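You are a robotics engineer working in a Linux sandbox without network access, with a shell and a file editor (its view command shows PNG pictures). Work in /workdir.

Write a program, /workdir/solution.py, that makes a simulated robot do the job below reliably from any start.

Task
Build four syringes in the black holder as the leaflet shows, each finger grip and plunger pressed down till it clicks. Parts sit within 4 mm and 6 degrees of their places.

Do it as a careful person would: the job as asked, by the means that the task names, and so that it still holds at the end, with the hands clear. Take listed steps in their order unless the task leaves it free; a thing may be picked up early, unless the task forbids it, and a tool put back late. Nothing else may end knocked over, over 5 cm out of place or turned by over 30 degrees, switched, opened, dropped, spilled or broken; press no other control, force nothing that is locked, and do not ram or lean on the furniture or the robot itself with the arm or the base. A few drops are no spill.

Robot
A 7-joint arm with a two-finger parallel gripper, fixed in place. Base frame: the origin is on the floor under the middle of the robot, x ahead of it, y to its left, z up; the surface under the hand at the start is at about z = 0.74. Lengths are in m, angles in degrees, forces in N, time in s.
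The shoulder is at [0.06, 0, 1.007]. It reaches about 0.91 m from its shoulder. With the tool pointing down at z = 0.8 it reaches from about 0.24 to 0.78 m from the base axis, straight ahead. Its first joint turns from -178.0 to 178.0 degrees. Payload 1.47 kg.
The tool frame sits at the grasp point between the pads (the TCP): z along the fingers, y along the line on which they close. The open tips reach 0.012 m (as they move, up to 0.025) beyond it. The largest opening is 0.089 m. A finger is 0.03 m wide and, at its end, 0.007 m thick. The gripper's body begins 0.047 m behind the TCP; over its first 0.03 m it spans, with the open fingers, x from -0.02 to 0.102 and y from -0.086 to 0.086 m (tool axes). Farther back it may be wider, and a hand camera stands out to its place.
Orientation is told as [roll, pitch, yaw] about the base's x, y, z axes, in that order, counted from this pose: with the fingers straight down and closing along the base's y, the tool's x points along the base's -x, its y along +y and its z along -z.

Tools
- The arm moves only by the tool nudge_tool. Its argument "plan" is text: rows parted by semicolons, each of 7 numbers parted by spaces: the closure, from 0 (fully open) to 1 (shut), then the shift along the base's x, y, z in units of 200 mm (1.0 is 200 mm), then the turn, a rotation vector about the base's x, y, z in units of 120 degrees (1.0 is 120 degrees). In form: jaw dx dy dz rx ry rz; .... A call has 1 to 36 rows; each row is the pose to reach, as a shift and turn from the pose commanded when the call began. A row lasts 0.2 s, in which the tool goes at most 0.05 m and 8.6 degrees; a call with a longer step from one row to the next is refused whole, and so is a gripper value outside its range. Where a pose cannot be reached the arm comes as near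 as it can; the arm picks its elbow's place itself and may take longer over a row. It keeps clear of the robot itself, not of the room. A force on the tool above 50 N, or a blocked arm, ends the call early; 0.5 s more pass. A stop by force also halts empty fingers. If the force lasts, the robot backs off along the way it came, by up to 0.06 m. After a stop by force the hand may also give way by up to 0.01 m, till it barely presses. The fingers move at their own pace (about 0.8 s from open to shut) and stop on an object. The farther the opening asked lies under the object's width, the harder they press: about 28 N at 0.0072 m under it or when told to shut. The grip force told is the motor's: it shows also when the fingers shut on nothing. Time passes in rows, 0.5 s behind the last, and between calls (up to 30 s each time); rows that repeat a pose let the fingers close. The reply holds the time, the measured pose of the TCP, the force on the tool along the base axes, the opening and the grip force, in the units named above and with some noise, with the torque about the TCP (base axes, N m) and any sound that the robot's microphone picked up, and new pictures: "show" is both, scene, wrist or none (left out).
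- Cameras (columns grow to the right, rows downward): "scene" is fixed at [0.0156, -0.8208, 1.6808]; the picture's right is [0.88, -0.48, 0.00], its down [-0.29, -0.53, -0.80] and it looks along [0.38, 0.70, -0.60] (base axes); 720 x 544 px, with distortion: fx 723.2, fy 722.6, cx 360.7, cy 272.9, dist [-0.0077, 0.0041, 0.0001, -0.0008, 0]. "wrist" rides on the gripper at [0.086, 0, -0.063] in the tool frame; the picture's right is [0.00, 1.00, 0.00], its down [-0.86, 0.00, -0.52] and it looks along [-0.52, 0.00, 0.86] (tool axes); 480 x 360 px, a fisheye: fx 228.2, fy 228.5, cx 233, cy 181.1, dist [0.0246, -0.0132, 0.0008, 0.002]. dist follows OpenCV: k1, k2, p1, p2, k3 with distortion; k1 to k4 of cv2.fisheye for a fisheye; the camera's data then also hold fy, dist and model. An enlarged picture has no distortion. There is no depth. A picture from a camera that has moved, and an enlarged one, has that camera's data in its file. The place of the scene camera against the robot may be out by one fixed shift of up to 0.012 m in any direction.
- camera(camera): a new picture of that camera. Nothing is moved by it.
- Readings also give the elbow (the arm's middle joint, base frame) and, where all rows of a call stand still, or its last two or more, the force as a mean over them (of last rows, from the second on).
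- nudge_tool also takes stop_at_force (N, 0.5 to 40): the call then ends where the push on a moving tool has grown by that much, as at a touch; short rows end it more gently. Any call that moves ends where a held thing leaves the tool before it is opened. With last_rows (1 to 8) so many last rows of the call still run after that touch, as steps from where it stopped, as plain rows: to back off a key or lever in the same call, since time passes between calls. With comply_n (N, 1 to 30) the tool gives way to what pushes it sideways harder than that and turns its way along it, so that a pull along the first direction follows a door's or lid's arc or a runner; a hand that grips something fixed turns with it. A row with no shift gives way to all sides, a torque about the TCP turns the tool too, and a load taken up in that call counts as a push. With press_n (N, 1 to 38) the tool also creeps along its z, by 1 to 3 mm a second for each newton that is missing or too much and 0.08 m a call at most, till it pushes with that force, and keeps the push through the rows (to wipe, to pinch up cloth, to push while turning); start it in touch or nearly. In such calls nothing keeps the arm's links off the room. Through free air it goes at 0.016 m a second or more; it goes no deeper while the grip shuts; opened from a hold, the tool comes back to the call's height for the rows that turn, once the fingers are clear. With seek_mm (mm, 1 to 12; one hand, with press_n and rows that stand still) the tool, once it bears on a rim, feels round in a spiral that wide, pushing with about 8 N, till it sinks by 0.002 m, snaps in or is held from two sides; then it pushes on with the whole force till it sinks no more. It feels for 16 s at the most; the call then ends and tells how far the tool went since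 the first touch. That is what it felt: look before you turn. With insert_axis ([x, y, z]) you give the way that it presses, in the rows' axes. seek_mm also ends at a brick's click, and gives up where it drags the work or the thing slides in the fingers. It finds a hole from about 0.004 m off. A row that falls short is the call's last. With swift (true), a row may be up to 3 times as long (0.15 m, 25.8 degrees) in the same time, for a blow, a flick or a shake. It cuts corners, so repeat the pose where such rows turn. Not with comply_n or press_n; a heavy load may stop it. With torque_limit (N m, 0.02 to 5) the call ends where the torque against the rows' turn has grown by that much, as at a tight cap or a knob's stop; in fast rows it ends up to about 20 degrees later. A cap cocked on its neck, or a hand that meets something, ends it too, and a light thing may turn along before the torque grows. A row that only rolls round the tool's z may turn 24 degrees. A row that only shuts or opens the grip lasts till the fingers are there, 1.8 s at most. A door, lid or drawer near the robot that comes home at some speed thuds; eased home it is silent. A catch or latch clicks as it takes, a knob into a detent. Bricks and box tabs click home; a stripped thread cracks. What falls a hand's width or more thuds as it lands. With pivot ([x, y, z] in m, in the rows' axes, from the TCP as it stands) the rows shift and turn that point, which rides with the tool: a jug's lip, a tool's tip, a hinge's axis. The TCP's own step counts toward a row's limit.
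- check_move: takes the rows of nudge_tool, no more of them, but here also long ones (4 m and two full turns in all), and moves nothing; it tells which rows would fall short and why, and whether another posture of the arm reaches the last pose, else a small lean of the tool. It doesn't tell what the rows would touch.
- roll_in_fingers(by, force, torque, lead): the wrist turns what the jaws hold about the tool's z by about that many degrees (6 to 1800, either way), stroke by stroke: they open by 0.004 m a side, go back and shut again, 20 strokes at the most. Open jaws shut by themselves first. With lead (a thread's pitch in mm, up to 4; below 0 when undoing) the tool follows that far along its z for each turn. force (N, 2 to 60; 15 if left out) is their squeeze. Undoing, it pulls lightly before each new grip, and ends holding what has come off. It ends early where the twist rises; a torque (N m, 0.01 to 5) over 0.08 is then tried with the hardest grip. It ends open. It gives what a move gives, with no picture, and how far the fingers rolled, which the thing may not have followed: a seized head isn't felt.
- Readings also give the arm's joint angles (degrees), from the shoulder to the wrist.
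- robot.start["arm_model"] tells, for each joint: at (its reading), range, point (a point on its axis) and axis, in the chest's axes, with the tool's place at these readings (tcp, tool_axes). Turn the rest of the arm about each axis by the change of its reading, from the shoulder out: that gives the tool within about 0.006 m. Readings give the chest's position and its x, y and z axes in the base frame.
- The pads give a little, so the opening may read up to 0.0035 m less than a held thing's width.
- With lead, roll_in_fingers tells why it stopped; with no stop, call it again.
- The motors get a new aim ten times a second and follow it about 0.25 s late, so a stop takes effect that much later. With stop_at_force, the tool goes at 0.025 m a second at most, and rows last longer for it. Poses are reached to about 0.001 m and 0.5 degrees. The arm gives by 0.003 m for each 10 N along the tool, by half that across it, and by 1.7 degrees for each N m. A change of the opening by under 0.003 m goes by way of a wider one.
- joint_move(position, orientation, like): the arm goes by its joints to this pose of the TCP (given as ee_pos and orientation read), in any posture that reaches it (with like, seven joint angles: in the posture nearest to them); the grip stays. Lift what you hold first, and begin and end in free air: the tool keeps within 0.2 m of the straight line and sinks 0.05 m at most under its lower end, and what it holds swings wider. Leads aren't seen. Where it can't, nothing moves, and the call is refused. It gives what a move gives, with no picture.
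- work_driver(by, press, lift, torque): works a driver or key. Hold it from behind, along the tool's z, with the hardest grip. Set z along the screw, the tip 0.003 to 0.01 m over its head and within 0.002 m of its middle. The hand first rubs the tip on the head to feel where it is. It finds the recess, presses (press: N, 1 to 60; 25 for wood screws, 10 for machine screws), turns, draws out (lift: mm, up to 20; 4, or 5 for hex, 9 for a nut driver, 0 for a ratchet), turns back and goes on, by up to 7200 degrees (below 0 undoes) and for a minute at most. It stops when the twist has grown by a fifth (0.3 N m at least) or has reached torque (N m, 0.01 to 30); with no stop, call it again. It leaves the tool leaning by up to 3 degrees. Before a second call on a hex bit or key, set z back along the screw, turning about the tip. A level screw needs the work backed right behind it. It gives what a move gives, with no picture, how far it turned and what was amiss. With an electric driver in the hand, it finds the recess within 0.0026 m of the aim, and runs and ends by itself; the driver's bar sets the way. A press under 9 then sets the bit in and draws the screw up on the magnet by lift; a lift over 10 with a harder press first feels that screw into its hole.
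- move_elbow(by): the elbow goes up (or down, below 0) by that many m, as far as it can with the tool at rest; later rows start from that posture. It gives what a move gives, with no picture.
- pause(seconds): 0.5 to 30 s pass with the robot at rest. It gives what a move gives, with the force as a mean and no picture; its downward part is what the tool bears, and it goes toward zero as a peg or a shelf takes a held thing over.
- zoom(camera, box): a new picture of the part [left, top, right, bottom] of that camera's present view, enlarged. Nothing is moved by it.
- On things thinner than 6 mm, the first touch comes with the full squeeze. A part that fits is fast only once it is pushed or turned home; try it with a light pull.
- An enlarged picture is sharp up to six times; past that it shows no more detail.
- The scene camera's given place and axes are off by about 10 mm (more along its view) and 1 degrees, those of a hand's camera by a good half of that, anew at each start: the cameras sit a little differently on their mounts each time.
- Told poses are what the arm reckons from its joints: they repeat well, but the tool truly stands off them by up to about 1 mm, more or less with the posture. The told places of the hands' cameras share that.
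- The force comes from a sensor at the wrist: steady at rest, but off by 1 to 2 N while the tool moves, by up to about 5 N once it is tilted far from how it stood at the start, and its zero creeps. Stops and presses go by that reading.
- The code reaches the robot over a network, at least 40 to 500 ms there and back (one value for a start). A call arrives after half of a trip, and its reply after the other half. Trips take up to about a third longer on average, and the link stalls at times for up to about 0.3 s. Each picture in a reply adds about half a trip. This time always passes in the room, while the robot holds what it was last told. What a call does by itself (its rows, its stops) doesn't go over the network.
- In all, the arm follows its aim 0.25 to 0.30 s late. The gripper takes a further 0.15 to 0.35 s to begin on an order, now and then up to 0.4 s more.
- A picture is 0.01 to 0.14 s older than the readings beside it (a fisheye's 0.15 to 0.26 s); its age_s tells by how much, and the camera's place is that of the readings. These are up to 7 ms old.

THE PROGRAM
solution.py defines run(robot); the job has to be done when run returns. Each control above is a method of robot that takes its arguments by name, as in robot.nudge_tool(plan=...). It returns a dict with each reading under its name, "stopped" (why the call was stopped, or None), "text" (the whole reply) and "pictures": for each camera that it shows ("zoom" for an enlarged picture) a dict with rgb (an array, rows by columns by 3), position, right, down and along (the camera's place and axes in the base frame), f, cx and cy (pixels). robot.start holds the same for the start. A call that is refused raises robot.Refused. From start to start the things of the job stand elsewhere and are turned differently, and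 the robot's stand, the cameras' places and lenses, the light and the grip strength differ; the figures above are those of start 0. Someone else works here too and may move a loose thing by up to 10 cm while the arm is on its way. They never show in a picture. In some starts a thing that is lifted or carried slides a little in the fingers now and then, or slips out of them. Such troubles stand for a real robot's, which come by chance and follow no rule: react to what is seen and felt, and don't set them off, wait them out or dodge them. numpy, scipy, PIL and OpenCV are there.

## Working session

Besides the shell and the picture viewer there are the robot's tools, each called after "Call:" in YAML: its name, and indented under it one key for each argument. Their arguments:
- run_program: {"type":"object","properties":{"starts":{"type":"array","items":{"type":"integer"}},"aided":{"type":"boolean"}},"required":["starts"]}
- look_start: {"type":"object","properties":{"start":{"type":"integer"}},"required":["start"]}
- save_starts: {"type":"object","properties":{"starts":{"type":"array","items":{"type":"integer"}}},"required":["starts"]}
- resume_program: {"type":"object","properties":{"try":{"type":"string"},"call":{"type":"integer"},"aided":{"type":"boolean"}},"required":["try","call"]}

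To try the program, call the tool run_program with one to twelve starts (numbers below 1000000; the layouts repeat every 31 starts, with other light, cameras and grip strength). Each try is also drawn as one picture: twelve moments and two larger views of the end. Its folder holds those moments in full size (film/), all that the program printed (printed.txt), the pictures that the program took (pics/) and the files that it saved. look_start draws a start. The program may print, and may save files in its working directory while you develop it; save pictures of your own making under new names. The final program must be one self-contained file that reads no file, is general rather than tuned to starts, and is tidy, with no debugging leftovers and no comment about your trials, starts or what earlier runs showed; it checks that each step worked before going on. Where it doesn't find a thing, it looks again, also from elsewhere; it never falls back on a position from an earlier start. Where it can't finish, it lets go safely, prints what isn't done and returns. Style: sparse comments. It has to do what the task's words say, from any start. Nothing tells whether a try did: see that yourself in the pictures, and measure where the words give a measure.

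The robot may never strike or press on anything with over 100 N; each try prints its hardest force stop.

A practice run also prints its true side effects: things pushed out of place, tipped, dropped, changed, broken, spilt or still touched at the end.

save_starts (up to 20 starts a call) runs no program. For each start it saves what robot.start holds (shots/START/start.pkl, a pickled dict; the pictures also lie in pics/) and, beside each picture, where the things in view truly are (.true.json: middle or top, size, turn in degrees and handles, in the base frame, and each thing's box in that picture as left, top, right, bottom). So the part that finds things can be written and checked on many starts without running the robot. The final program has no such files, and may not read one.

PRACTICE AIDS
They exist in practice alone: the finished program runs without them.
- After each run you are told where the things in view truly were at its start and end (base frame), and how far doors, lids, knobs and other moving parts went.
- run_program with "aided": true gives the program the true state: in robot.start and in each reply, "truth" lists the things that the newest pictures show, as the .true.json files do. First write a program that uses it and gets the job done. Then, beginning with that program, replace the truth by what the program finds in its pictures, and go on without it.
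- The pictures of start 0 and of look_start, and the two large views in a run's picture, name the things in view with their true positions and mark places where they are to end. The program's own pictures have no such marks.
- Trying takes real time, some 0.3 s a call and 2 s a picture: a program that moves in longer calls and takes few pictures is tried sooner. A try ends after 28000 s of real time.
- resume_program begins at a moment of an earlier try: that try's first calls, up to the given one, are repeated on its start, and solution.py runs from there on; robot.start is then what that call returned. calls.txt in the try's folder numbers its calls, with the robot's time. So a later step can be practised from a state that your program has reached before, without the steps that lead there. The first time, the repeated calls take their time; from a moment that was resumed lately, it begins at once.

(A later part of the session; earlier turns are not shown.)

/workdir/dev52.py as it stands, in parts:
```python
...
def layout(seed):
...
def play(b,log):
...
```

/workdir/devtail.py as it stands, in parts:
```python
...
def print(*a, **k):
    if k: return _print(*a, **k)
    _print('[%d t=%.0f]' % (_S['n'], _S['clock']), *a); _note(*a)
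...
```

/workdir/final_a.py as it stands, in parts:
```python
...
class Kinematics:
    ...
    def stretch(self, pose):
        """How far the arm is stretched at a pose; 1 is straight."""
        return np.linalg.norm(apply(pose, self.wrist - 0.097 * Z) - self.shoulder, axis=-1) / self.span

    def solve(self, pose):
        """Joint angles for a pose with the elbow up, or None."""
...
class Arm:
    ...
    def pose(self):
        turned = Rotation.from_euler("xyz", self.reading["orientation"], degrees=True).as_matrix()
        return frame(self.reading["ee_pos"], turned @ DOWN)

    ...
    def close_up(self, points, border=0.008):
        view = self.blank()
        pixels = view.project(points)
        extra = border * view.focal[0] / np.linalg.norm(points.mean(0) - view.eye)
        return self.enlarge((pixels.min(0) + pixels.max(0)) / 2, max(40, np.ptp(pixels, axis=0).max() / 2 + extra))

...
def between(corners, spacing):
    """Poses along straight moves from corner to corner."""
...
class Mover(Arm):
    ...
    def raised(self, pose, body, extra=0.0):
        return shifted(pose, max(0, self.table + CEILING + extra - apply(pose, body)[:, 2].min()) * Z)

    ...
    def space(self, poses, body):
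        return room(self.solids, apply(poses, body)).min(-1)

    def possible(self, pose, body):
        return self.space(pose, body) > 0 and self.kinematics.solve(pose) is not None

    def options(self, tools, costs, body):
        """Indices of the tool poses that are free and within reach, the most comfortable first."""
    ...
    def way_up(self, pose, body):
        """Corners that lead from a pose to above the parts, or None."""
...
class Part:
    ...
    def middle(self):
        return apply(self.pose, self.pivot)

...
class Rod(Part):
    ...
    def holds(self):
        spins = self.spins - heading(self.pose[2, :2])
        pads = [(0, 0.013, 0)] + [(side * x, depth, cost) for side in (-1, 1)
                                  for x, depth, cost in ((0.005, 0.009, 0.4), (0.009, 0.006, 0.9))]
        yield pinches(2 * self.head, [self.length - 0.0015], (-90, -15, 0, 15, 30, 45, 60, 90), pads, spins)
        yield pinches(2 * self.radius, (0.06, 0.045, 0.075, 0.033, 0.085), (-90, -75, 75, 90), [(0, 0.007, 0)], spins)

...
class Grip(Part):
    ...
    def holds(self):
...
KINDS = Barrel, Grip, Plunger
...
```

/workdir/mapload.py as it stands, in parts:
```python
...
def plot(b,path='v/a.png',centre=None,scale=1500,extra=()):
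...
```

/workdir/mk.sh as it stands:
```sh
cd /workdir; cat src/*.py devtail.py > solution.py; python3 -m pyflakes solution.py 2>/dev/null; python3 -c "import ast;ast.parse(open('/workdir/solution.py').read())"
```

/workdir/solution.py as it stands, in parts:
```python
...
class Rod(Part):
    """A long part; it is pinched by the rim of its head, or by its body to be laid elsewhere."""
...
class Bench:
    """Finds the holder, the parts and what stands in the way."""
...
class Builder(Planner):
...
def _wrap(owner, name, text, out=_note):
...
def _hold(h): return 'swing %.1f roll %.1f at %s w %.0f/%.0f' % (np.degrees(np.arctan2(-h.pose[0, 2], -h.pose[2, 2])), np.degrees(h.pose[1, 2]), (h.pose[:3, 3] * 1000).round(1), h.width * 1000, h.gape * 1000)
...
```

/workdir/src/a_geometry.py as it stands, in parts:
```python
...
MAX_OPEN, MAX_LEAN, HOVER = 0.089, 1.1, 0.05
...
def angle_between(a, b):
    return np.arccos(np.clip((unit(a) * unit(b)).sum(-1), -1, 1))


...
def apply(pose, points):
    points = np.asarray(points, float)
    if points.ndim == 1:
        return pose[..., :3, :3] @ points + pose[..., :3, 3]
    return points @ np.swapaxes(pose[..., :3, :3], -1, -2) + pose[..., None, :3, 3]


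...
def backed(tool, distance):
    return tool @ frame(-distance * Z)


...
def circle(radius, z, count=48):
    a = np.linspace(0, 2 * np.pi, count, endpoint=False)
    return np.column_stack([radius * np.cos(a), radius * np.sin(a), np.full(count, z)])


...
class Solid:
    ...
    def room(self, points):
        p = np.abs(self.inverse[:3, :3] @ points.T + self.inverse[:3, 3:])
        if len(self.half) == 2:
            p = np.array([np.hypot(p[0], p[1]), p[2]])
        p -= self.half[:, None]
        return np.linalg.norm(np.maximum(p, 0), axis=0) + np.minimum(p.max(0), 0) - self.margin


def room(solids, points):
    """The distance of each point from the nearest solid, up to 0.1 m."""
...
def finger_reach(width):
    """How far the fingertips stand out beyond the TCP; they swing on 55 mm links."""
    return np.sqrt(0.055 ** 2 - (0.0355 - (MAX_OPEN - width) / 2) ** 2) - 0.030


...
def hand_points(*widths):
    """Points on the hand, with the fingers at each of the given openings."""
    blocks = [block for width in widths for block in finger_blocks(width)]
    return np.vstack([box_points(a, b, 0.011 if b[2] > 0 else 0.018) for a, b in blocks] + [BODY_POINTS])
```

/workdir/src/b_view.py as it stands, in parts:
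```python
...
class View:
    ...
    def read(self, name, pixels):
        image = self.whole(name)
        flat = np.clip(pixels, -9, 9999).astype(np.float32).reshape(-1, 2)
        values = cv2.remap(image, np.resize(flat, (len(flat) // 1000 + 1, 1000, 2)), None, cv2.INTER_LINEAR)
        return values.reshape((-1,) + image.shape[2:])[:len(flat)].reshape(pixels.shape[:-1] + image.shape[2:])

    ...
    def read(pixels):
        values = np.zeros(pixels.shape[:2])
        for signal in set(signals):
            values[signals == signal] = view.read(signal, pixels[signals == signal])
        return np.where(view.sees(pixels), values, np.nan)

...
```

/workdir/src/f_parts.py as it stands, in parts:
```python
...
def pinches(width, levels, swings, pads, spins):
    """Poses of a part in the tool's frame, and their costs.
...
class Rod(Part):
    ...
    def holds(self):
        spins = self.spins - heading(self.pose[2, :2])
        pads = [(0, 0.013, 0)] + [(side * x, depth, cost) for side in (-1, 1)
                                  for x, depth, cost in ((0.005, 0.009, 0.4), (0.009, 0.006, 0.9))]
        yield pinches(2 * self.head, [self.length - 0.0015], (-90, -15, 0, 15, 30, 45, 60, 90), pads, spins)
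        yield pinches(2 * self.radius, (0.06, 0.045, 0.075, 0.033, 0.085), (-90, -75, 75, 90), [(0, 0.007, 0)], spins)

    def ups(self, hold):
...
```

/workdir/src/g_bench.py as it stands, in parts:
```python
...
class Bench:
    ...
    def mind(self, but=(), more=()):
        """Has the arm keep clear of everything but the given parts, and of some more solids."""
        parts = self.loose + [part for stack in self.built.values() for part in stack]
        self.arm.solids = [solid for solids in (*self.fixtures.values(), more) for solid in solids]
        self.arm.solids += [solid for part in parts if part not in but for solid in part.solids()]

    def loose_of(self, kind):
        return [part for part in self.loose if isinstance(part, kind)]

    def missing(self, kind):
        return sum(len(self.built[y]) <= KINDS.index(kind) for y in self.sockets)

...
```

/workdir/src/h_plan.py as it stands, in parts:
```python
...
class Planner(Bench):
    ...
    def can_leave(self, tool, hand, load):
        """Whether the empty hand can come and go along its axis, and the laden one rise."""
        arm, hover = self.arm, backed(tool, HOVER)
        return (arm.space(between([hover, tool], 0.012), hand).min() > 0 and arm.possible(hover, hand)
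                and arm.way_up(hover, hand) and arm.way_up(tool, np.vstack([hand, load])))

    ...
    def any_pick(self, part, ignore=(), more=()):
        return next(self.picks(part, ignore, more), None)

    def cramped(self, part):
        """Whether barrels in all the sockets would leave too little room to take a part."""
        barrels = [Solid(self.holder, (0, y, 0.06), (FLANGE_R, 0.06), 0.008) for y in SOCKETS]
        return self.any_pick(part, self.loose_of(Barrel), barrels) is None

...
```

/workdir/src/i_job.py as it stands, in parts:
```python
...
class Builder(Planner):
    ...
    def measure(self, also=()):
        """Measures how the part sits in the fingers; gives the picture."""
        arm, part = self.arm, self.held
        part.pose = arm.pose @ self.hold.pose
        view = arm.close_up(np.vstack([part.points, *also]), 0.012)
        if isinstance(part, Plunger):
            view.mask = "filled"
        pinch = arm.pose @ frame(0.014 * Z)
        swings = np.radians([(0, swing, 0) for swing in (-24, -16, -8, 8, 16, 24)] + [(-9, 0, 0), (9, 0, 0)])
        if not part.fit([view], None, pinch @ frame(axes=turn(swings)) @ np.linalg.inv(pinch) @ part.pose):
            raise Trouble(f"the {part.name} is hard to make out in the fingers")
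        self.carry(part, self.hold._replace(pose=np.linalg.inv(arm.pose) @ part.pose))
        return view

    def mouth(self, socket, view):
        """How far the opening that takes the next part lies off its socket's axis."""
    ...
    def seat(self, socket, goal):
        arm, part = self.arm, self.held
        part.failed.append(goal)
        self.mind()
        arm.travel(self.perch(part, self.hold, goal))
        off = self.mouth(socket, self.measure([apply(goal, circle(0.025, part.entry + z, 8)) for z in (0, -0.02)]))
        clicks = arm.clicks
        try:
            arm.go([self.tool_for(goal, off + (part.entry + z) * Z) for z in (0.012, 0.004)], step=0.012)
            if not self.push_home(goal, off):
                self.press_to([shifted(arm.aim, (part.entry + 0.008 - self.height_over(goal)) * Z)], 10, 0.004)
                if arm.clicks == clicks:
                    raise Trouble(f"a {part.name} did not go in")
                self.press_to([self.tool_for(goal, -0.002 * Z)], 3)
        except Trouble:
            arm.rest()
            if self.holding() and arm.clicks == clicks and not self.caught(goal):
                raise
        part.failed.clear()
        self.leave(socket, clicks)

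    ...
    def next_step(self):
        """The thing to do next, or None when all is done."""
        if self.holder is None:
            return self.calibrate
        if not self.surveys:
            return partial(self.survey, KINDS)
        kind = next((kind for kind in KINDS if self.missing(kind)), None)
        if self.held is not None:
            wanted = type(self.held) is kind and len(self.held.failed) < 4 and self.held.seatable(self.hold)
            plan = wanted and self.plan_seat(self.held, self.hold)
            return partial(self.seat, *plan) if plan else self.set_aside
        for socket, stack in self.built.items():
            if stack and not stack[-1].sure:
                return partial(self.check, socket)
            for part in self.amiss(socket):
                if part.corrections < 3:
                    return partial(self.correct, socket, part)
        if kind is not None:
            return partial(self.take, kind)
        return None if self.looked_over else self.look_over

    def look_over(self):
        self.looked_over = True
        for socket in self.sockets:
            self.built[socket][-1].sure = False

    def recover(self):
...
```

```bash
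cd /workdir && python3 - <<'E'
def sub(path,a,b):
    s=open(path).read(); assert s.count(a)==1,(path,a,s.count(a)); open(path,'w').write(s.replace(a,b))
sub('src/f_parts.py',"""        yield pinches(2 * self.radius, (0.06, 0.045, 0.075, 0.033, 0.085), (-90, -75, 75, 90), [(0, 0.007, 0)], spins)
""","""        corners = [(side * 0.009, 0.004, 0) for side in (-1, 1)]
        for swings, pads in (((75, 90), [(0, 0.007, 0)]), (range(45, 136, 15), corners)):
            width, poses, costs = pinches(2 * self.radius, (0.06, 0.045, 0.075, 0.033, 0.085),
                                          np.outer((-1, 1), swings).ravel(), pads, spins)
            x, y, z = apply(poses, circle(self.head, self.length, 24)).T
            on_head = ((np.abs(x) < 0.016) & (np.abs(y) > width / 2) & (z < finger_reach(width) + 0.002)).any(0)
            yield width, poses[~on_head], costs[~on_head]
""")
sub('src/i_job.py',"""        for socket, stack in self.built.items():
            if stack and not stack[-1].sure:
                return partial(self.check, socket)""","""        for socket in self.sockets:
            if self.built[socket] and not self.built[socket][-1].sure:
                return partial(self.check, socket)""")
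sub('src/i_job.py',"""        off = self.mouth(socket, self.measure([apply(goal, circle(0.025, part.entry + z, 8)) for z in (0, -0.02)]))
""","""        below = [apply(goal, circle(0.025, part.entry + z, 8)) for z in (0, -0.02) if self.built[socket]]
        off = self.mouth(socket, self.measure(below))
""")
sub('src/i_job.py',"""        view = arm.close_up(np.vstack([part.points, *also]), 0.012)""","""        view = arm.close_up(np.vstack([part.points, *also]), 0.012 if also else 0.025)""")
E
(python3 dev52.py x 17 31 40 48 61 65 68 71 63 > o1.txt & python3 dev52.py x 72 73 88 93 104 107 119 98 > o2.txt; wait); cat o1.txt o2.txt
```

```text
31 False STUCK barrel [0.06 0.47] r0.83 t86
40 False STUCK barrel [0.15 0.34] r0.80 t86
48 False STUCK barrel [0.13 0.42] r0.85 t86
61 False STUCK barrel [0.06 0.1 ] r0.66 t86
68 False f! STUCK barrel [0.14 0.36] r0.83 t86
71 False STUCK barrel [0.2  0.38] r0.81 t86
63 False b STUCK finger grip [0.16 0.07] r0.75 t0
2 of 9 asides 4 95s
72 False STUCK barrel [0.17 0.3 ] r0.74 t86
73 False b STUCK barrel [0.18 0.41] r0.87 t86
88 False STUCK barrel [0.08 0.51] r0.86 t86
98 False p! f STUCK finger grip [0.14 0.09] r0.75 t0
4 of 8 asides 7 97s
```

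```bash
cd /workdir && cat > dev54.py <<'E'
import sys
args=sys.argv[1:]; __name__='x'
exec(open('/workdir/dev52.py').read())
ims=[]
for seed in map(int,args):
    b=layout(seed); log=[]; r=play(b,log)
    if r: print(seed,'ok'); continue
    kind=next(k for k in KINDS if b.missing(k)); arm=b.arm
    for p in b.loose_of(kind):
        for width,poses,costs in p.holds():
            hand,tools=hand_points(width,width+0.01),p.pose@np.linalg.inv(poses); b.mind([p])
            lean,roll=angle_between(tools[:,:3,2],-Z),np.abs(arm.kinematics.roll(tools)); lowest,stretch=(tools[:,2,:3]@hand.T).min(1)+tools[:,2,3],arm.kinematics.stretch(tools)
            k1=(lean<MAX_LEAN)&(roll<2.85)&(lowest>arm.table+0.0012); k2=np.flatnonzero(k1&(stretch<0.995))
            sp=np.array([arm.space(tools[i],hand) for i in k2]); k3=k2[sp>0] if len(k2) else k2
            k4=[i for i in k3 if arm.kinematics.solve(tools[i]) is not None]
            k5=[i for i in k4 if arm.space(between([backed(tools[i],HOVER),tools[i]],0.012),hand).min()>0]
            k6=[i for i in k5 if arm.possible(backed(tools[i],HOVER),hand) and arm.way_up(backed(tools[i],HOVER),hand)]
            k7=[i for i in k6 if b.can_leave(tools[i],hand,apply(poses[i],p.hull))]
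            print(seed,p.name,'w%.0f'%(width*1000),len(tools),k1.sum(),len(k2),len(k3),len(k4),len(k5),len(k6),len(k7),'best sp %.1f'%(1000*sp.max()) if len(sp) else '')
    plot(b,'/tmp/a.png',p.middle[:2],1800); ims.append(cv2.resize(cv2.imread('/tmp/a.png'),(400,400),interpolation=cv2.INTER_AREA))
cv2.imwrite('v/a.png',np.hstack(ims))
E
python3 dev54.py 61 73 88 63 98
```

```text
61 barrel w32 960 22 14 0 0 0 0 0 best sp -10.6
61 barrel w23 480 20 20 0 0 0 0 0 best sp -4.9
61 barrel w23 2976 146 113 4 4 4 0 0 best sp 5.0
73 barrel w32 960 9 0 0 0 0 0 0 
73 barrel w23 480 12 0 0 0 0 0 0 
73 barrel w23 2976 76 4 0 0 0 0 0 best sp -4.4
88 barrel w32 960 22 0 0 0 0 0 0 
88 barrel w23 480 20 0 0 0 0 0 0 
88 barrel w23 2976 142 3 0 0 0 0 0 best sp -6.7
63 finger grip w39 250 110 14 0 0 0 0 0 best sp -1.5
63 finger grip w58 50 22 6 0 0 0 0 0 best sp -3.3
98 finger grip w39 250 96 23 0 0 0 0 0 best sp -3.2
98 finger grip w58 50 22 2 0 0 0 0 0 best sp -4.0
```

View /workdir/v/a.png

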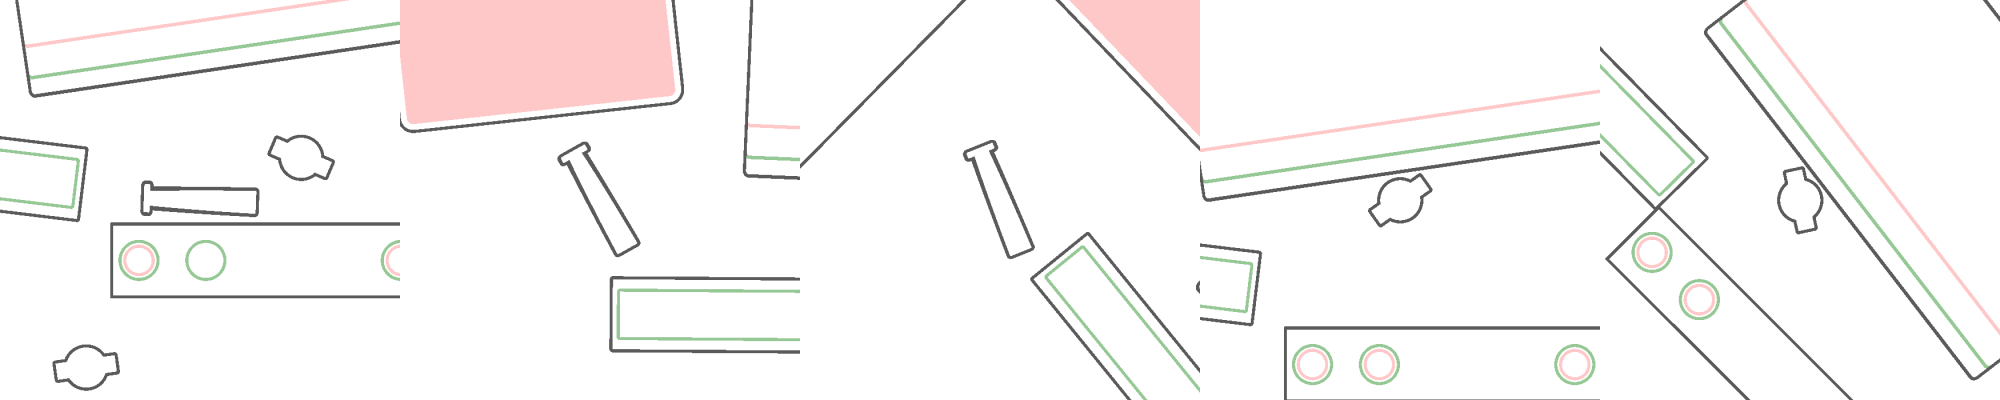

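```bash
cd /workdir && cat > /tmp/q.py <<'E'
__name__='x'
exec(open('/workdir/dev52.py').read())
b=layout(61); arm=b.arm
for p in b.loose_of(Barrel): print(p.middle.round(3),p.pose[2,2].round(2),b.cramped(p),b.any_pick(p) is not None)
p=[p for p in b.loose_of(Barrel) if p.pose[2,2]<0.5 and abs(np.linalg.norm((p.middle-arm.kinematics.shoulder)[:2])-0.66)<0.01][0]
names={id(s):n for n,v in b.fixtures.items() for s in v}
for width,poses,costs in p.holds():
    hand,tools=hand_points(width,width+0.01),p.pose@np.linalg.inv(poses); b.mind([p])
    for i in arm.options(tools,costs,hand):
        h=backed(tools[i],HOVER); top=arm.raised(h,hand)
        print(width,tools[i][:3,2].round(2),tools[i][:3,0].round(2),'sp %.1f hover %.1f'%(1000*arm.space(tools[i],hand),1000*arm.space(h,hand)),arm.kinematics.solve(h) is not None,arm.kinematics.stretch(h).round(3),arm.kinematics.stretch(top).round(3),arm.way_up(h,hand) is not None, arm.way_up(tools[i],hand) is not None,
              (1000*arm.space(between([h,top],0.015),hand)).round(), names.get(id(min(arm.solids,key=lambda s:s.room(apply(top,hand)).min())),'part'))
E
python3 /tmp/q.py
```

```text
[0.485 0.23  0.794] 1.0 False True
[0.595 0.269 0.794] 1.0 False True
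[0.609 0.342 0.794] 1.0 False True
[0.697 0.158 0.753] 0.05 True False
0.0226 [-0.24  0.31 -0.92] [-0.1  -0.95 -0.3 ] sp 4.1 hover 27.3 False 1.001 1.022 False True [ 27.  29.  36.  46.  57.  70.  83.  96. 100.] holder
0.0226 [-0.24  0.31 -0.92] [0.1  0.95 0.3 ] sp 4.1 hover 27.3 False 1.001 1.022 False True [ 27.  29.  36.  46.  57.  70.  83.  96. 100.] holder
0.0226 [-0.24  0.31 -0.92] [-0.1  -0.95 -0.3 ] sp 5.0 hover 27.5 False 1.004 1.025 False True [ 28.  29.  36.  46.  58.  70.  83.  96. 100.] holder
0.0226 [-0.24  0.31 -0.92] [0.1  0.95 0.3 ] sp 5.0 hover 27.5 False 1.004 1.025 False True [ 28.  29.  36.  46.  58.  70.  83.  96. 100.] holder
```

```bash
cd /workdir && python3 - <<'E'
def sub(path,a,b):
    s=open(path).read(); assert s.count(a)==1,(path,a,s.count(a)); open(path,'w').write(s.replace(a,b))
sub('src/f_parts.py',"""        corners = [(side * 0.009, 0.004, 0) for side in (-1, 1)]
""","""        corners = [(side * x, depth, cost) for side in (-1, 1)
                   for x, depth, cost in ((0.009, 0.004, 0), (0.011, 0.0025, 2))]
""")
E
(python3 dev52.py x 31 40 48 61 68 > o1.txt & python3 dev52.py x 71 72 73 88 > o2.txt; wait); cat o1.txt o2.txt;  (python3 dev52.py 120 150 > o1.txt & python3 dev52.py 150 180 > o2.txt; wait); cat o1.txt o2.txt
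```

```text
40 False STUCK barrel [0.15 0.34] r0.80 t86
48 False STUCK barrel [0.13 0.42] r0.85 t86
68 False f! STUCK barrel [0.14 0.36] r0.83 t86
2 of 5 asides 3 51s
71 False STUCK barrel [0.2  0.38] r0.81 t86
72 False STUCK barrel [0.17 0.3 ] r0.74 t86
2 of 4 asides 3 49s
123 False f! b STUCK finger grip [0.01 0.22] r0.56 t0
136 False STUCK barrel [0.11 0.51] r0.82 t86
28 of 30 asides 16 417s
164 False STUCK barrel [0.14 0.38] r0.82 t86
29 of 30 asides 13 392s
```

```bash
cd /workdir && python3 dev54.py 123 136 164 40 72
```

```text
123 finger grip w39 250 110 110 0 0 0 0 0 best sp -7.1
123 finger grip w58 50 22 22 0 0 0 0 0 best sp -11.6
136 barrel w32 960 22 0 0 0 0 0 0 
136 barrel w23 480 20 0 0 0 0 0 0 
136 barrel w23 5904 348 0 0 0 0 0 0 
164 barrel w32 960 22 0 0 0 0 0 0 
164 barrel w23 480 20 0 0 0 0 0 0 
164 barrel w23 5904 346 0 0 0 0 0 0 
40 barrel w32 960 22 0 0 0 0 0 0 
40 barrel w23 480 20 0 0 0 0 0 0 
40 barrel w23 5904 346 26 0 0 0 0 0 best sp -6.5
72 barrel w32 960 22 14 0 0 0 0 0 best sp -11.3
72 barrel w23 480 20 8 0 0 0 0 0 best sp -16.2
72 barrel w23 5904 348 140 0 0 0 0 0 best sp -4.3
```

View /workdir/v/a.png

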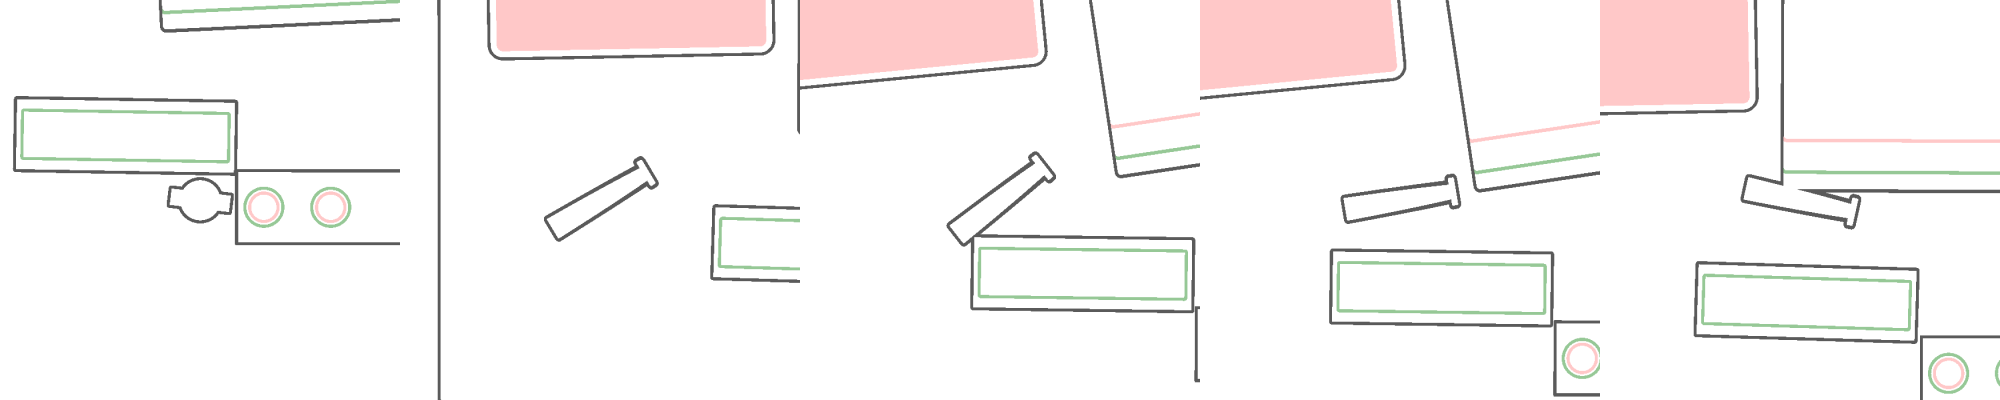

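```bash
cd /workdir && cat > devcorner.py <<'E'

_holds = Rod.holds
def _h(self):
    tiers = list(_holds(self))
    if isinstance(self, Barrel) and self.pose[2, 2] < 0.9 and not self.failed and getattr(self, 'first', False):
        w, poses, costs = tiers[2]
        rng = np.random.default_rng(int(abs(self.middle[0]) * 1e5))
        swing = angle_between(poses[:, :3, 2], -Z)
        yield w, poses, 3 * np.abs(swing - np.radians(rng.choice((45, 60, 90, 120, 135)))) + rng.choice((-1, 1)) * (costs - swing ** 2) * 2
    yield from tiers
Rod.holds = _h
_np = Bench.note_parts
def _n(self, *a):
    _np(self, *a)
    for p in self.loose: p.first = self.surveys == 1
Bench.note_parts = _n
_ns = Builder.next_step
Builder.next_step = lambda s: None if s.surveys and not s.missing(Barrel) else _ns(s)
_wrap(Builder, 'grasp', lambda r, s, p, h: 'PICKED %s %s width %.4f' % (p.name, _hold(h), s.arm.width) if h.width < 0.03 else '', print)
_wrap(Builder, 'measure', lambda r, s, *a: '  in hand %s' % _hold(s.hold) if s.hold.width < 0.03 else '', print)
E
sh mk.sh; cat devcorner.py >> solution.py
```

```text
(no output)
```

Call:
run_program:
  starts: [186,188,191,192,195,198,199,204]
  aided: true

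```text
start 186: the program ran to its end; ended at 437 s after 212 calls; force stops 0; side effects: none; picture: runs/029_start186/film.png
truly, at the start (base frame, m): glass barrel middle [0.515, 0.351, 0.793], turned 159.0 degrees; glass barrel middle [0.588, 0.23, 0.793], turned -63.0 degrees; glass barrel middle [0.689, 0.377, 0.793], turned 24.0 degrees; glass barrel middle [0.454, 0.164, 0.752], turned 38.0 degrees; finger grip middle [0.446, 0.086, 0.745], turned 12.0 degrees; plunger middle [0.613, -0.199, 0.807], turned -58.0 degrees; finger grip middle [0.438, 0.42, 0.745], turned 143.0 degrees; plunger middle [0.64, -0.242, 0.807], turned -38.0 degrees; finger grip middle [0.32, 0.109, 0.745], turned -79.0 degrees; plunger middle [0.666, -0.284, 0.807], turned -18.0 degrees; finger grip middle [0.642, 0.142, 0.745], turned 28.0 degrees; plunger middle [0.692, -0.327, 0.807], turned 2.0 degrees; barrel stand middle [0.608, 0.358, 0.767], turned 0.0 degrees
truly, at the end (base frame, m): glass barrel middle [0.538, 0.218, 0.801], turned 40.0 degrees; glass barrel middle [0.538, -0.102, 0.802], turned 145.0 degrees; glass barrel middle [0.538, -0.037, 0.802], turned 43.0 degrees; glass barrel middle [0.538, 0.153, 0.802], turned -108.0 degrees; finger grip middle [0.446, 0.086, 0.745], turned 12.0 degrees; plunger middle [0.613, -0.199, 0.807], turned -58.0 degrees; finger grip middle [0.438, 0.42, 0.745], turned 143.0 degrees; plunger middle [0.64, -0.242, 0.807], turned -38.0 degrees; finger grip middle [0.32, 0.109, 0.745], turned -79.0 degrees; plunger middle [0.666, -0.284, 0.807], turned -18.0 degrees; finger grip middle [0.642, 0.142, 0.745], turned 28.0 degrees; plunger middle [0.692, -0.327, 0.807], turned 2.0 degrees; leaflet middle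 [0.815, 0.11, 0.873], turned -87.0 degrees; barrel stand middle [0.608, 0.358, 0.767], turned 0.0 degrees
[164 t=329] PICKED barrel swing 75.0 roll 0.0 at [31.9  0.  26.5] w 23/43 width 0.0224
[169 t=343] REFUSED joint_move it found no way there; nothing moved
[173 t=350]   in hand swing 74.9 roll -0.1 at [33.5 -0.1 26. ] w 23/43
[178 t=360] ASIDE barrel
[212 t=437] Not done: 4 x finger grip not fitted; 4 x plunger not fitted.
[212 t=437] real 758 cpu 35 pics 62 MB 279

start 188: the program ran to its end; ended at 441 s after 189 calls; force stops 0; side effects: none; picture: runs/029_start188/film.png
truly, at the start (base frame, m): glass barrel middle [0.495, 0.184, 0.793], turned 118.0 degrees; glass barrel middle [0.553, 0.356, 0.793], turned -177.0 degrees; glass barrel middle [0.475, 0.264, 0.793], turned -18.0 degrees; glass barrel middle [0.791, 0.34, 0.775], turned -95.0 degrees; finger grip middle [0.748, 0.157, 0.745], turned -90.0 degrees; plunger middle [0.582, -0.198, 0.807], turned -73.0 degrees; finger grip middle [0.479, 0.129, 0.745], turned 70.0 degrees; plunger middle [0.596, -0.246, 0.807], turned -53.0 degrees; finger grip middle [0.469, -0.087, 0.745], turned 169.0 degrees; plunger middle [0.61, -0.294, 0.807], turned -33.0 degrees; finger grip middle [0.735, 0.014, 0.745], turned -2.0 degrees; plunger middle [0.625, -0.342, 0.807], turned -13.0 degrees
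truly, at the end (base frame, m): glass barrel middle [0.638, -0.037, 0.801], turned -167.0 degrees; glass barrel middle [0.638, 0.153, 0.802], turned -176.0 degrees; glass barrel middle [0.638, -0.102, 0.802], turned 177.0 degrees; glass barrel middle [0.638, 0.218, 0.802], turned 26.0 degrees; finger grip middle [0.748, 0.157, 0.745], turned -90.0 degrees; plunger middle [0.582, -0.198, 0.807], turned -73.0 degrees; finger grip middle [0.479, 0.129, 0.745], turned 70.0 degrees; plunger middle [0.596, -0.246, 0.807], turned -53.0 degrees; finger grip middle [0.469, -0.087, 0.745], turned 169.0 degrees; plunger middle [0.61, -0.294, 0.807], turned -33.0 degrees; finger grip middle [0.735, 0.014, 0.745], turned -2.0 degrees; plunger middle [0.625, -0.342, 0.807], turned -13.0 degrees
[189 t=441] Not done: 4 x finger grip not fitted; 4 x plunger not fitted.
[189 t=441] real 703 cpu 38 pics 60 MB 281

start 191: the program ran to its end; ended at 320 s after 176 calls; force stops 0; side effects: none; picture: runs/029_start191/film.png
truly, at the start (base frame, m): glass barrel middle [0.464, 0.133, 0.793], turned 19.0 degrees; glass barrel middle [0.553, 0.36, 0.793], turned -17.0 degrees; glass barrel middle [0.469, 0.281, 0.753], turned 140.0 degrees; glass barrel middle [0.552, 0.512, 0.793], turned -152.0 degrees; finger grip middle [0.508, 0.346, 0.745], turned -20.0 degrees; plunger middle [0.651, -0.197, 0.807], turned -86.0 degrees; finger grip middle [0.386, 0.255, 0.745], turned 104.0 degrees; plunger middle [0.655, -0.247, 0.807], turned -66.0 degrees; finger grip middle [0.656, 0.137, 0.745], turned 168.0 degrees; plunger middle [0.658, -0.297, 0.807], turned -46.0 degrees; finger grip middle [0.424, -0.188, 0.745], turned -40.0 degrees; plunger middle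 [0.662, -0.347, 0.807], turned -26.0 degrees
truly, at the end (base frame, m): glass barrel middle [0.538, -0.037, 0.801], turned 82.0 degrees; glass barrel middle [0.538, -0.102, 0.801], turned 1.0 degrees; glass barrel middle [0.538, 0.218, 0.801], turned -138.0 degrees; glass barrel middle [0.538, 0.153, 0.801], turned 175.0 degrees; finger grip middle [0.508, 0.346, 0.745], turned -20.0 degrees; plunger middle [0.651, -0.197, 0.807], turned -86.0 degrees; finger grip middle [0.386, 0.255, 0.745], turned 104.0 degrees; plunger middle [0.655, -0.247, 0.807], turned -66.0 degrees; finger grip middle [0.656, 0.137, 0.745], turned 168.0 degrees; plunger middle [0.658, -0.297, 0.807], turned -46.0 degrees; finger grip middle [0.424, -0.188, 0.745], turned -40.0 degrees; plunger middle [0.662, -0.347, 0.807], turned -26.0 degrees; barrel stand middle [0.605, 0.358, 0.767], turned 4.0 degrees
[176 t=320] Not done: 4 x finger grip not fitted; 4 x plunger not fitted.
[176 t=320] real 609 cpu 32 pics 57 MB 296

start 192: the program ran to its end; ended at 465 s after 209 calls; force stops 0; side effects: none; picture: runs/029_start192/film.png
truly, at the start (base frame, m): glass barrel middle [0.579, 0.521, 0.793], turned 91.0 degrees; glass barrel middle [0.454, 0.212, 0.793], turned 85.0 degrees; glass barrel middle [0.633, 0.524, 0.793], turned 6.0 degrees; glass barrel middle [0.561, 0.13, 0.759], turned 109.0 degrees; finger grip middle [0.433, 0.243, 0.745], turned 108.0 degrees; plunger middle [0.65, -0.199, 0.807], turned -62.0 degrees; finger grip middle [0.629, 0.115, 0.745], turned 73.0 degrees; plunger middle [0.673, -0.244, 0.807], turned -42.0 degrees; finger grip middle [0.371, -0.085, 0.745], turned -34.0 degrees; plunger middle [0.697, -0.288, 0.807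], turned -22.0 degrees; finger grip middle [0.635, -0.003, 0.745], turned -71.0 degrees; plunger middle [0.721, -0.332, 0.807], turned -2.0 degrees; barrel stand middle [0.608, 0.358, 0.767], turned 0.0 degrees; leaflet middle [0.796, 0.099, 0.873], turned -91.0 degrees
truly, at the end (base frame, m): glass barrel middle [0.538, 0.153, 0.801], turned 136.0 degrees; glass barrel middle [0.538, 0.218, 0.802], turned 100.0 degrees; glass barrel middle [0.538, -0.102, 0.802], turned 38.0 degrees; glass barrel middle [0.538, -0.037, 0.801], turned 87.0 degrees; finger grip middle [0.433, 0.243, 0.745], turned 108.0 degrees; plunger middle [0.65, -0.199, 0.807], turned -62.0 degrees; finger grip middle [0.629, 0.115, 0.745], turned 73.0 degrees; plunger middle [0.673, -0.244, 0.807], turned -42.0 degrees; finger grip middle [0.371, -0.085, 0.745], turned -34.0 degrees; plunger middle [0.697, -0.288, 0.807], turned -22.0 degrees; finger grip middle [0.635, -0.003, 0.745], turned -71.0 degrees; plunger middle [0.721, -0.332, 0.807], turned -2.0 degrees; plunger stand middle [0.685, -0.266, 0.755], turned 28.0 degrees
[100 t=212] Setback: a barrel is not where it was.
[118 t=253] PICKED barrel swing -60.0 roll 0.0 at [-64.6   0.   63.5] w 23/33 width 0.0220
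[126 t=279] Setback: the barrel is hard to make out in the fingers.
[134 t=307]   in hand swing -60.4 roll -0.2 at [-64.3  -0.4  64.3] w 23/33
[209 t=465] Not done: 4 x finger grip not fitted; 4 x plunger not fitted.
[209 t=465] real 845 cpu 47 pics 62 MB 288

start 195: the program ran to its end; ended at 474 s after 248 calls; force stops 0; side effects: none; picture: runs/029_start195/film.png
truly, at the start (base frame, m): glass barrel middle [0.66, 0.13, 0.793], turned 101.0 degrees; glass barrel middle [0.475, 0.361, 0.793], turned -21.0 degrees; glass barrel middle [0.532, 0.34, 0.793], turned -21.0 degrees; glass barrel middle [0.541, 0.06, 0.759], turned 108.0 degrees; finger grip middle [0.417, 0.212, 0.745], turned -178.0 degrees; plunger middle [0.632, -0.209, 0.807], turned -78.0 degrees; finger grip middle [0.656, 0.172, 0.745], turned 159.0 degrees; plunger middle [0.642, -0.258, 0.807], turned -58.0 degrees; finger grip middle [0.376, 0.129, 0.745], turned 172.0 degrees; plunger middle [0.652, -0.307, 0.807], turned -38.0 degrees; finger grip middle [0.363, -0.168, 0.745], turned -13.0 degrees; plunger middle [0.663, -0.356, 0.807], turned -18.0 degrees; barrel stand middle [0.608, 0.358, 0.767], turned 0.0 degrees
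truly, at the end (base frame, m): glass barrel middle [0.538, -0.102, 0.801], turned -48.0 degrees; glass barrel middle [0.538, -0.037, 0.801], turned 128.0 degrees; glass barrel middle [0.538, 0.218, 0.801], turned -152.0 degrees; glass barrel middle [0.538, 0.153, 0.802], turned 143.0 degrees; finger grip middle [0.417, 0.212, 0.745], turned -178.0 degrees; plunger middle [0.632, -0.209, 0.807], turned -78.0 degrees; finger grip middle [0.656, 0.172, 0.745], turned 159.0 degrees; plunger middle [0.642, -0.258, 0.807], turned -58.0 degrees; finger grip middle [0.376, 0.129, 0.745], turned 172.0 degrees; plunger middle [0.652, -0.307, 0.807], turned -38.0 degrees; finger grip middle [0.363, -0.168, 0.745], turned -13.0 degrees; plunger middle [0.663, -0.356, 0.807], turned -18.0 degrees; leaflet middle [0.812, 0.165, 0.873], turned -90.0 degrees; barrel stand middle [0.608, 0.358, 0.767], turned 0.0 degrees
[165 t=302] Setback: a barrel is not where it was.
[183 t=341] Setback: a barrel is not where it was.
[205 t=388] REFUSED joint_move it found no way there; nothing moved
[214 t=403] ASIDE barrel
[248 t=474] Not done: 4 x finger grip not fitted; 4 x plunger not fitted.
[248 t=474] real 818 cpu 44 pics 70 MB 279

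start 198: the program ran to its end; ended at 488 s after 212 calls; force stops 0; side effects: none; picture: runs/029_start198/film.png
truly, at the start (base frame, m): glass barrel middle [0.553, 0.541, 0.793], turned -85.0 degrees; glass barrel middle [0.701, 0.334, 0.753], turned -108.0 degrees; glass barrel middle [0.627, 0.117, 0.793], turned -22.0 degrees; glass barrel middle [0.469, 0.142, 0.793], turned -137.0 degrees; finger grip middle [0.332, 0.256, 0.745], turned -152.0 degrees; plunger middle [0.5, -0.173, 0.807], turned -75.0 degrees; finger grip middle [0.465, 0.342, 0.745], turned -43.0 degrees; plunger middle [0.513, -0.221, 0.807], turned -55.0 degrees; finger grip middle [0.654, -0.237, 0.745], turned 155.0 degrees; plunger middle [0.526, -0.269, 0.807], turned -35.0 degrees; finger grip middle [0.649, 0.224, 0.745], turned 37.0 degrees; plunger middle [0.539, -0.317, 0.807], turned -15.0 degrees; plunger stand middle [0.519, -0.245, 0.755], turned 15.0 degrees
truly, at the end (base frame, m): glass barrel middle [0.538, 0.268, 0.801], turned -131.0 degrees; glass barrel middle [0.538, 0.203, 0.802], turned 58.0 degrees; glass barrel middle [0.538, -0.052, 0.801], turned -97.0 degrees; glass barrel middle [0.538, 0.013, 0.801], turned 28.0 degrees; finger grip middle [0.332, 0.256, 0.745], turned -152.0 degrees; plunger middle [0.5, -0.173, 0.807], turned -75.0 degrees; finger grip middle [0.465, 0.342, 0.745], turned -43.0 degrees; plunger middle [0.513, -0.221, 0.807], turned -55.0 degrees; finger grip middle [0.654, -0.237, 0.745], turned 155.0 degrees; plunger middle [0.526, -0.269, 0.807], turned -35.0 degrees; finger grip middle [0.649, 0.224, 0.745], turned 37.0 degrees; plunger middle [0.539, -0.317, 0.807], turned -15.0 degrees; barrel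 stand middle [0.608, 0.39, 0.767], turned 8.0 degrees; leaflet middle [0.832, 0.121, 0.873], turned -98.0 degrees
[180 t=410] ASIDE barrel
[212 t=488] Not done: 4 x finger grip not fitted; 4 x plunger not fitted.
[212 t=488] real 857 cpu 34 pics 62 MB 299

start 199: the program ran to its end; ended at 366 s after 178 calls; force stops 0; side effects: none; picture: runs/029_start199/film.png
truly, at the start (base frame, m): glass barrel middle [0.442, 0.389, 0.793], turned -174.0 degrees; glass barrel middle [0.439, 0.273, 0.793], turned 175.0 degrees; glass barrel middle [0.517, 0.224, 0.801], turned 118.0 degrees; glass barrel middle [0.593, 0.158, 0.753], turned 23.0 degrees; finger grip middle [0.406, 0.035, 0.745], turned -174.0 degrees; plunger middle [0.551, -0.152, 0.807], turned -87.0 degrees; finger grip middle [0.413, -0.039, 0.745], turned 161.0 degrees; plunger middle [0.554, -0.202, 0.807], turned -67.0 degrees; finger grip middle [0.423, 0.119, 0.745], turned 28.0 degrees; plunger middle [0.556, -0.252, 0.807], turned -47.0 degrees; finger grip middle [0.644, 0.061, 0.745], turned 69.0 degrees; plunger middle [0.559, -0.302, 0.807], turned -27.0 degrees; plunger stand middle [0.555, -0.227, 0.755], turned 3.0 degrees
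truly, at the end (base frame, m): glass barrel middle [0.538, 0.268, 0.801], turned 95.0 degrees; glass barrel middle [0.538, -0.052, 0.801], turned -96.0 degrees; glass barrel middle [0.538, 0.013, 0.802], turned -31.0 degrees; glass barrel middle [0.538, 0.203, 0.801], turned -76.0 degrees; finger grip middle [0.406, 0.035, 0.745], turned -174.0 degrees; plunger middle [0.551, -0.152, 0.807], turned -87.0 degrees; finger grip middle [0.413, -0.039, 0.745], turned 161.0 degrees; plunger middle [0.554, -0.202, 0.807], turned -67.0 degrees; finger grip middle [0.423, 0.119, 0.745], turned 28.0 degrees; plunger middle [0.556, -0.252, 0.807], turned -47.0 degrees; finger grip middle [0.644, 0.061, 0.745], turned 69.0 degrees; plunger middle [0.559, -0.302, 0.807], turned -27.0 degrees; leaflet middle [0.799, 0.214, 0.873], turned -86.0 degrees; barrel stand middle [0.608, 0.408, 0.767], turned 0.0 degrees
[178 t=366] Not done: 4 x finger grip not fitted; 4 x plunger not fitted.
[178 t=366] real 667 cpu 33 pics 57 MB 279

start 204: the program ran to its end; ended at 386 s after 222 calls; force stops 0; side effects: none; picture: runs/029_start204/film.png
truly, at the start (base frame, m): glass barrel middle [0.481, 0.169, 0.793], turned 171.0 degrees; glass barrel middle [0.553, 0.068, 0.759], turned -83.0 degrees; glass barrel middle [0.702, 0.071, 0.793], turned -24.0 degrees; glass barrel middle [0.615, 0.261, 0.76], turned 60.0 degrees; finger grip middle [0.508, -0.023, 0.745], turned 25.0 degrees; plunger middle [0.653, -0.252, 0.807], turned -74.0 degrees; finger grip middle [0.407, -0.018, 0.745], turned -163.0 degrees; plunger middle [0.666, -0.3, 0.807], turned -54.0 degrees; finger grip middle [0.452, 0.167, 0.745], turned 106.0 degrees; plunger middle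 [0.68, -0.348, 0.807], turned -34.0 degrees; finger grip middle [0.54, -0.255, 0.745], turned 126.0 degrees; plunger middle [0.694, -0.396, 0.807], turned -14.0 degrees; barrel stand middle [0.676, 0.259, 0.767], turned -1.0 degrees
truly, at the end (base frame, m): glass barrel middle [0.588, -0.152, 0.801], turned -133.0 degrees; glass barrel middle [0.588, 0.103, 0.802], turned -158.0 degrees; glass barrel middle [0.588, -0.087, 0.801], turned -75.0 degrees; glass barrel middle [0.588, 0.168, 0.801], turned -84.0 degrees; finger grip middle [0.508, -0.023, 0.745], turned 25.0 degrees; plunger middle [0.653, -0.252, 0.807], turned -74.0 degrees; finger grip middle [0.407, -0.018, 0.745], turned -163.0 degrees; plunger middle [0.666, -0.3, 0.807], turned -54.0 degrees; finger grip middle [0.452, 0.167, 0.745], turned 106.0 degrees; plunger middle [0.68, -0.348, 0.807], turned -34.0 degrees; finger grip middle [0.54, -0.255, 0.745], turned 126.0 degrees; plunger middle [0.694, -0.396, 0.807], turned -14.0 degrees; barrel stand middle [0.676, 0.259, 0.767], turned -1.0 degrees
[143 t=252] nudge_tool stopped in row 11: the held thing left the tool; the commanded pose is now the measured one | heard None
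[143 t=252] Setback: stopped in row 11: the held thing left the tool; the commanded pose is now the measured one.
[166 t=270] looked around for barrel
[208 t=358] PICKED barrel swing 60.0 roll 0.0 at [64.6  0.  63.5] w 23/33 width 0.0224
[213 t=367]   in hand swing 60.4 roll 0.5 at [65.  -0.5 61.9] w 23/33
[222 t=386] Not done: 4 x finger grip not fitted; 4 x plunger not fitted.
[222 t=386] real 717 cpu 38 pics 78 MB 307
```

```bash
cd /workdir && f(){ echo == $1; grep '^##' runs/$1/calls.log | awk -F'[][ ]' -v a=$2 -v b=$3 '($3>=a && $3<=b)' | cut -c1-170; }; f 029_start192 92 136; f 029_start195 156 200; f 027_start164 148 172; f 029_start204 130 146
```

```text
== 029_start192
## [95 t=202]   fit barrel v[41] ok q=0.73/0.73 [0.5611 0.131  0.7601] tilt 90.5 err [0. 1. 1.] ttilt 90
## [98 t=207]   fit barrel v[42] ok q=0.46/0.51 [0.5617 0.1212 0.7529] tilt 84.2 err [ 1. -9. -6.] ttilt 90
## [100 t=212] Setback: a barrel is not where it was.
## [108 t=227]   fit barrel v[43, 44] ok q=0.81/0.81 [0.561  0.1311 0.7597] tilt 90.2 err [0. 1. 1.] ttilt 90
## [113 t=242]   fit barrel v[45] ok q=0.65/0.65 [0.5614 0.1315 0.7598] tilt 90.3 err [0. 2. 1.] ttilt 90
## [116 t=248]   fit barrel v[46] ok q=0.48/0.48 [0.5613 0.1316 0.76  ] tilt 90.2 err [0. 2. 1.] ttilt 90
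## [118 t=253] PICKED barrel swing -60.0 roll 0.0 at [-64.6   0.   63.5] w 23/33 width 0.0220 q [ 27.  61.  -1.  58. -21.  97.  19.]
## [118 t=253] PICKED barrel swing -60.0 roll 0.0 at [-64.6   0.   63.5] w 23/33 width 0.0220
## [122 t=269] unwound [ -5. -12.  -0. 112.  -0.  79. 126.]
## [126 t=279]   fit barrel v[47] NO q=0.35/0.42 [ 0.581  -0.0495  0.8981] tilt 0.2 err [-1.  1.  2.] ttilt 1
## [126 t=279] Setback: the barrel is hard to make out in the fingers.
## [130 t=298] unwound [ -3. -11.  -0. 112.  -0.  79.  71.]
## [134 t=307]   fit barrel v[48] ok q=0.50/0.50 [ 0.5832 -0.0257  0.8972] tilt 0.3 err [0. 0. 1.] ttilt 1
## [134 t=307]   in hand swing -60.4 roll -0.2 at [-64.3  -0.4  64.3] w 23/33
## [134 t=307]   in hand swing -60.4 roll -0.2 at [-64.3  -0.4  64.3] w 23/33
## [134 t=307]   mouth [0. 0. 0.]
== 029_start195
## [160 t=293]   fit barrel v[53] ok q=0.95/0.95 [0.5407 0.0618 0.7596] tilt 90.3 err [-0.  2.  1.] ttilt 90
## [163 t=298]   fit barrel v[54] NO q=0.38/0.42 [0.5407 0.0618 0.7596] tilt 90.3 err [-0.  2.  1.] ttilt 90
## [165 t=302] Setback: a barrel is not where it was.
## [173 t=317]   fit barrel v[55, 56] ok q=0.81/0.81 [0.5411 0.0611 0.7598] tilt 90.4 err [0. 1. 1.] ttilt 90
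## [178 t=331]   fit barrel v[57] ok q=0.91/0.91 [0.5412 0.0615 0.76  ] tilt 90.1 err [0. 2. 1.] ttilt 90
## [181 t=336]   fit barrel v[58] ok q=0.51/0.55 [0.5488 0.0639 0.7564] tilt 80.7 err [ 8.  4. -3.] ttilt 90
## [183 t=341] Setback: a barrel is not where it was.
## [191 t=355]   fit barrel v[59, 60] ok q=0.84/0.84 [0.5413 0.0615 0.7604] tilt 89.9 err [0. 2. 1.] ttilt 90
## [196 t=369]   fit barrel v[61] ok q=0.96/0.96 [0.5424 0.0613 0.7611] tilt 89.8 err [1. 1. 2.] ttilt 90
## [199 t=373]   fit barrel v[62] ok q=0.97/0.97 [0.5412 0.0615 0.7604] tilt 90.0 err [0. 1. 1.] ttilt 90
== 027_start164
## [149 t=273]   pushed True height 1.2 clicks 0
## [153 t=278]   seated v52 q=0.57 [ 0.5378 -0.038   0.8022] tilt 0.2
## [153 t=278] CONFIRM barrel -0.095 sure True clicked False 
## [157 t=287]   fit barrel v[53] ok q=1.01/1.01 [0.541  0.0589 0.7601] tilt 90.1
## [157 t=287] Setback: a barrel is not where it was.
## [165 t=304]   fit barrel v[54, 55] ok q=0.92/0.92 [0.5411 0.0587 0.7599] tilt 90.5
## [170 t=313]   fit barrel v[56] ok q=1.07/1.07 [0.5421 0.0587 0.7608] tilt 89.9
== 029_start204
## [131 t=229]   seated v48 q=0.61 [ 0.5883 -0.0862  0.8026] tilt 0.2 err [0. 1. 2.] ttilt 0
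## [131 t=229] CONFIRM barrel -0.095 sure True clicked False 
## [136 t=239]   fit barrel v[49] ok q=0.94/0.94 [0.6154 0.2615 0.7623] tilt 95.4 err [0. 0. 2.] ttilt 96
## [139 t=244]   fit barrel v[50] ok q=0.94/0.94 [0.6154 0.2613 0.7618] tilt 96.9 err [0. 0. 2.] ttilt 96
## [141 t=248] PICKED barrel swing 60.0 roll 0.0 at [86.4  0.  68.3] w 32/52 width 0.0296 q [ 22.  34.  18. 111. -74.  45. 122.]
## [143 t=252] nudge_tool stopped in row 11: the held thing left the tool; the commanded pose is now the measured one | heard None
## [143 t=252] Setback: stopped in row 11: the held thing left the tool; the commanded pose is now the measured one.
```

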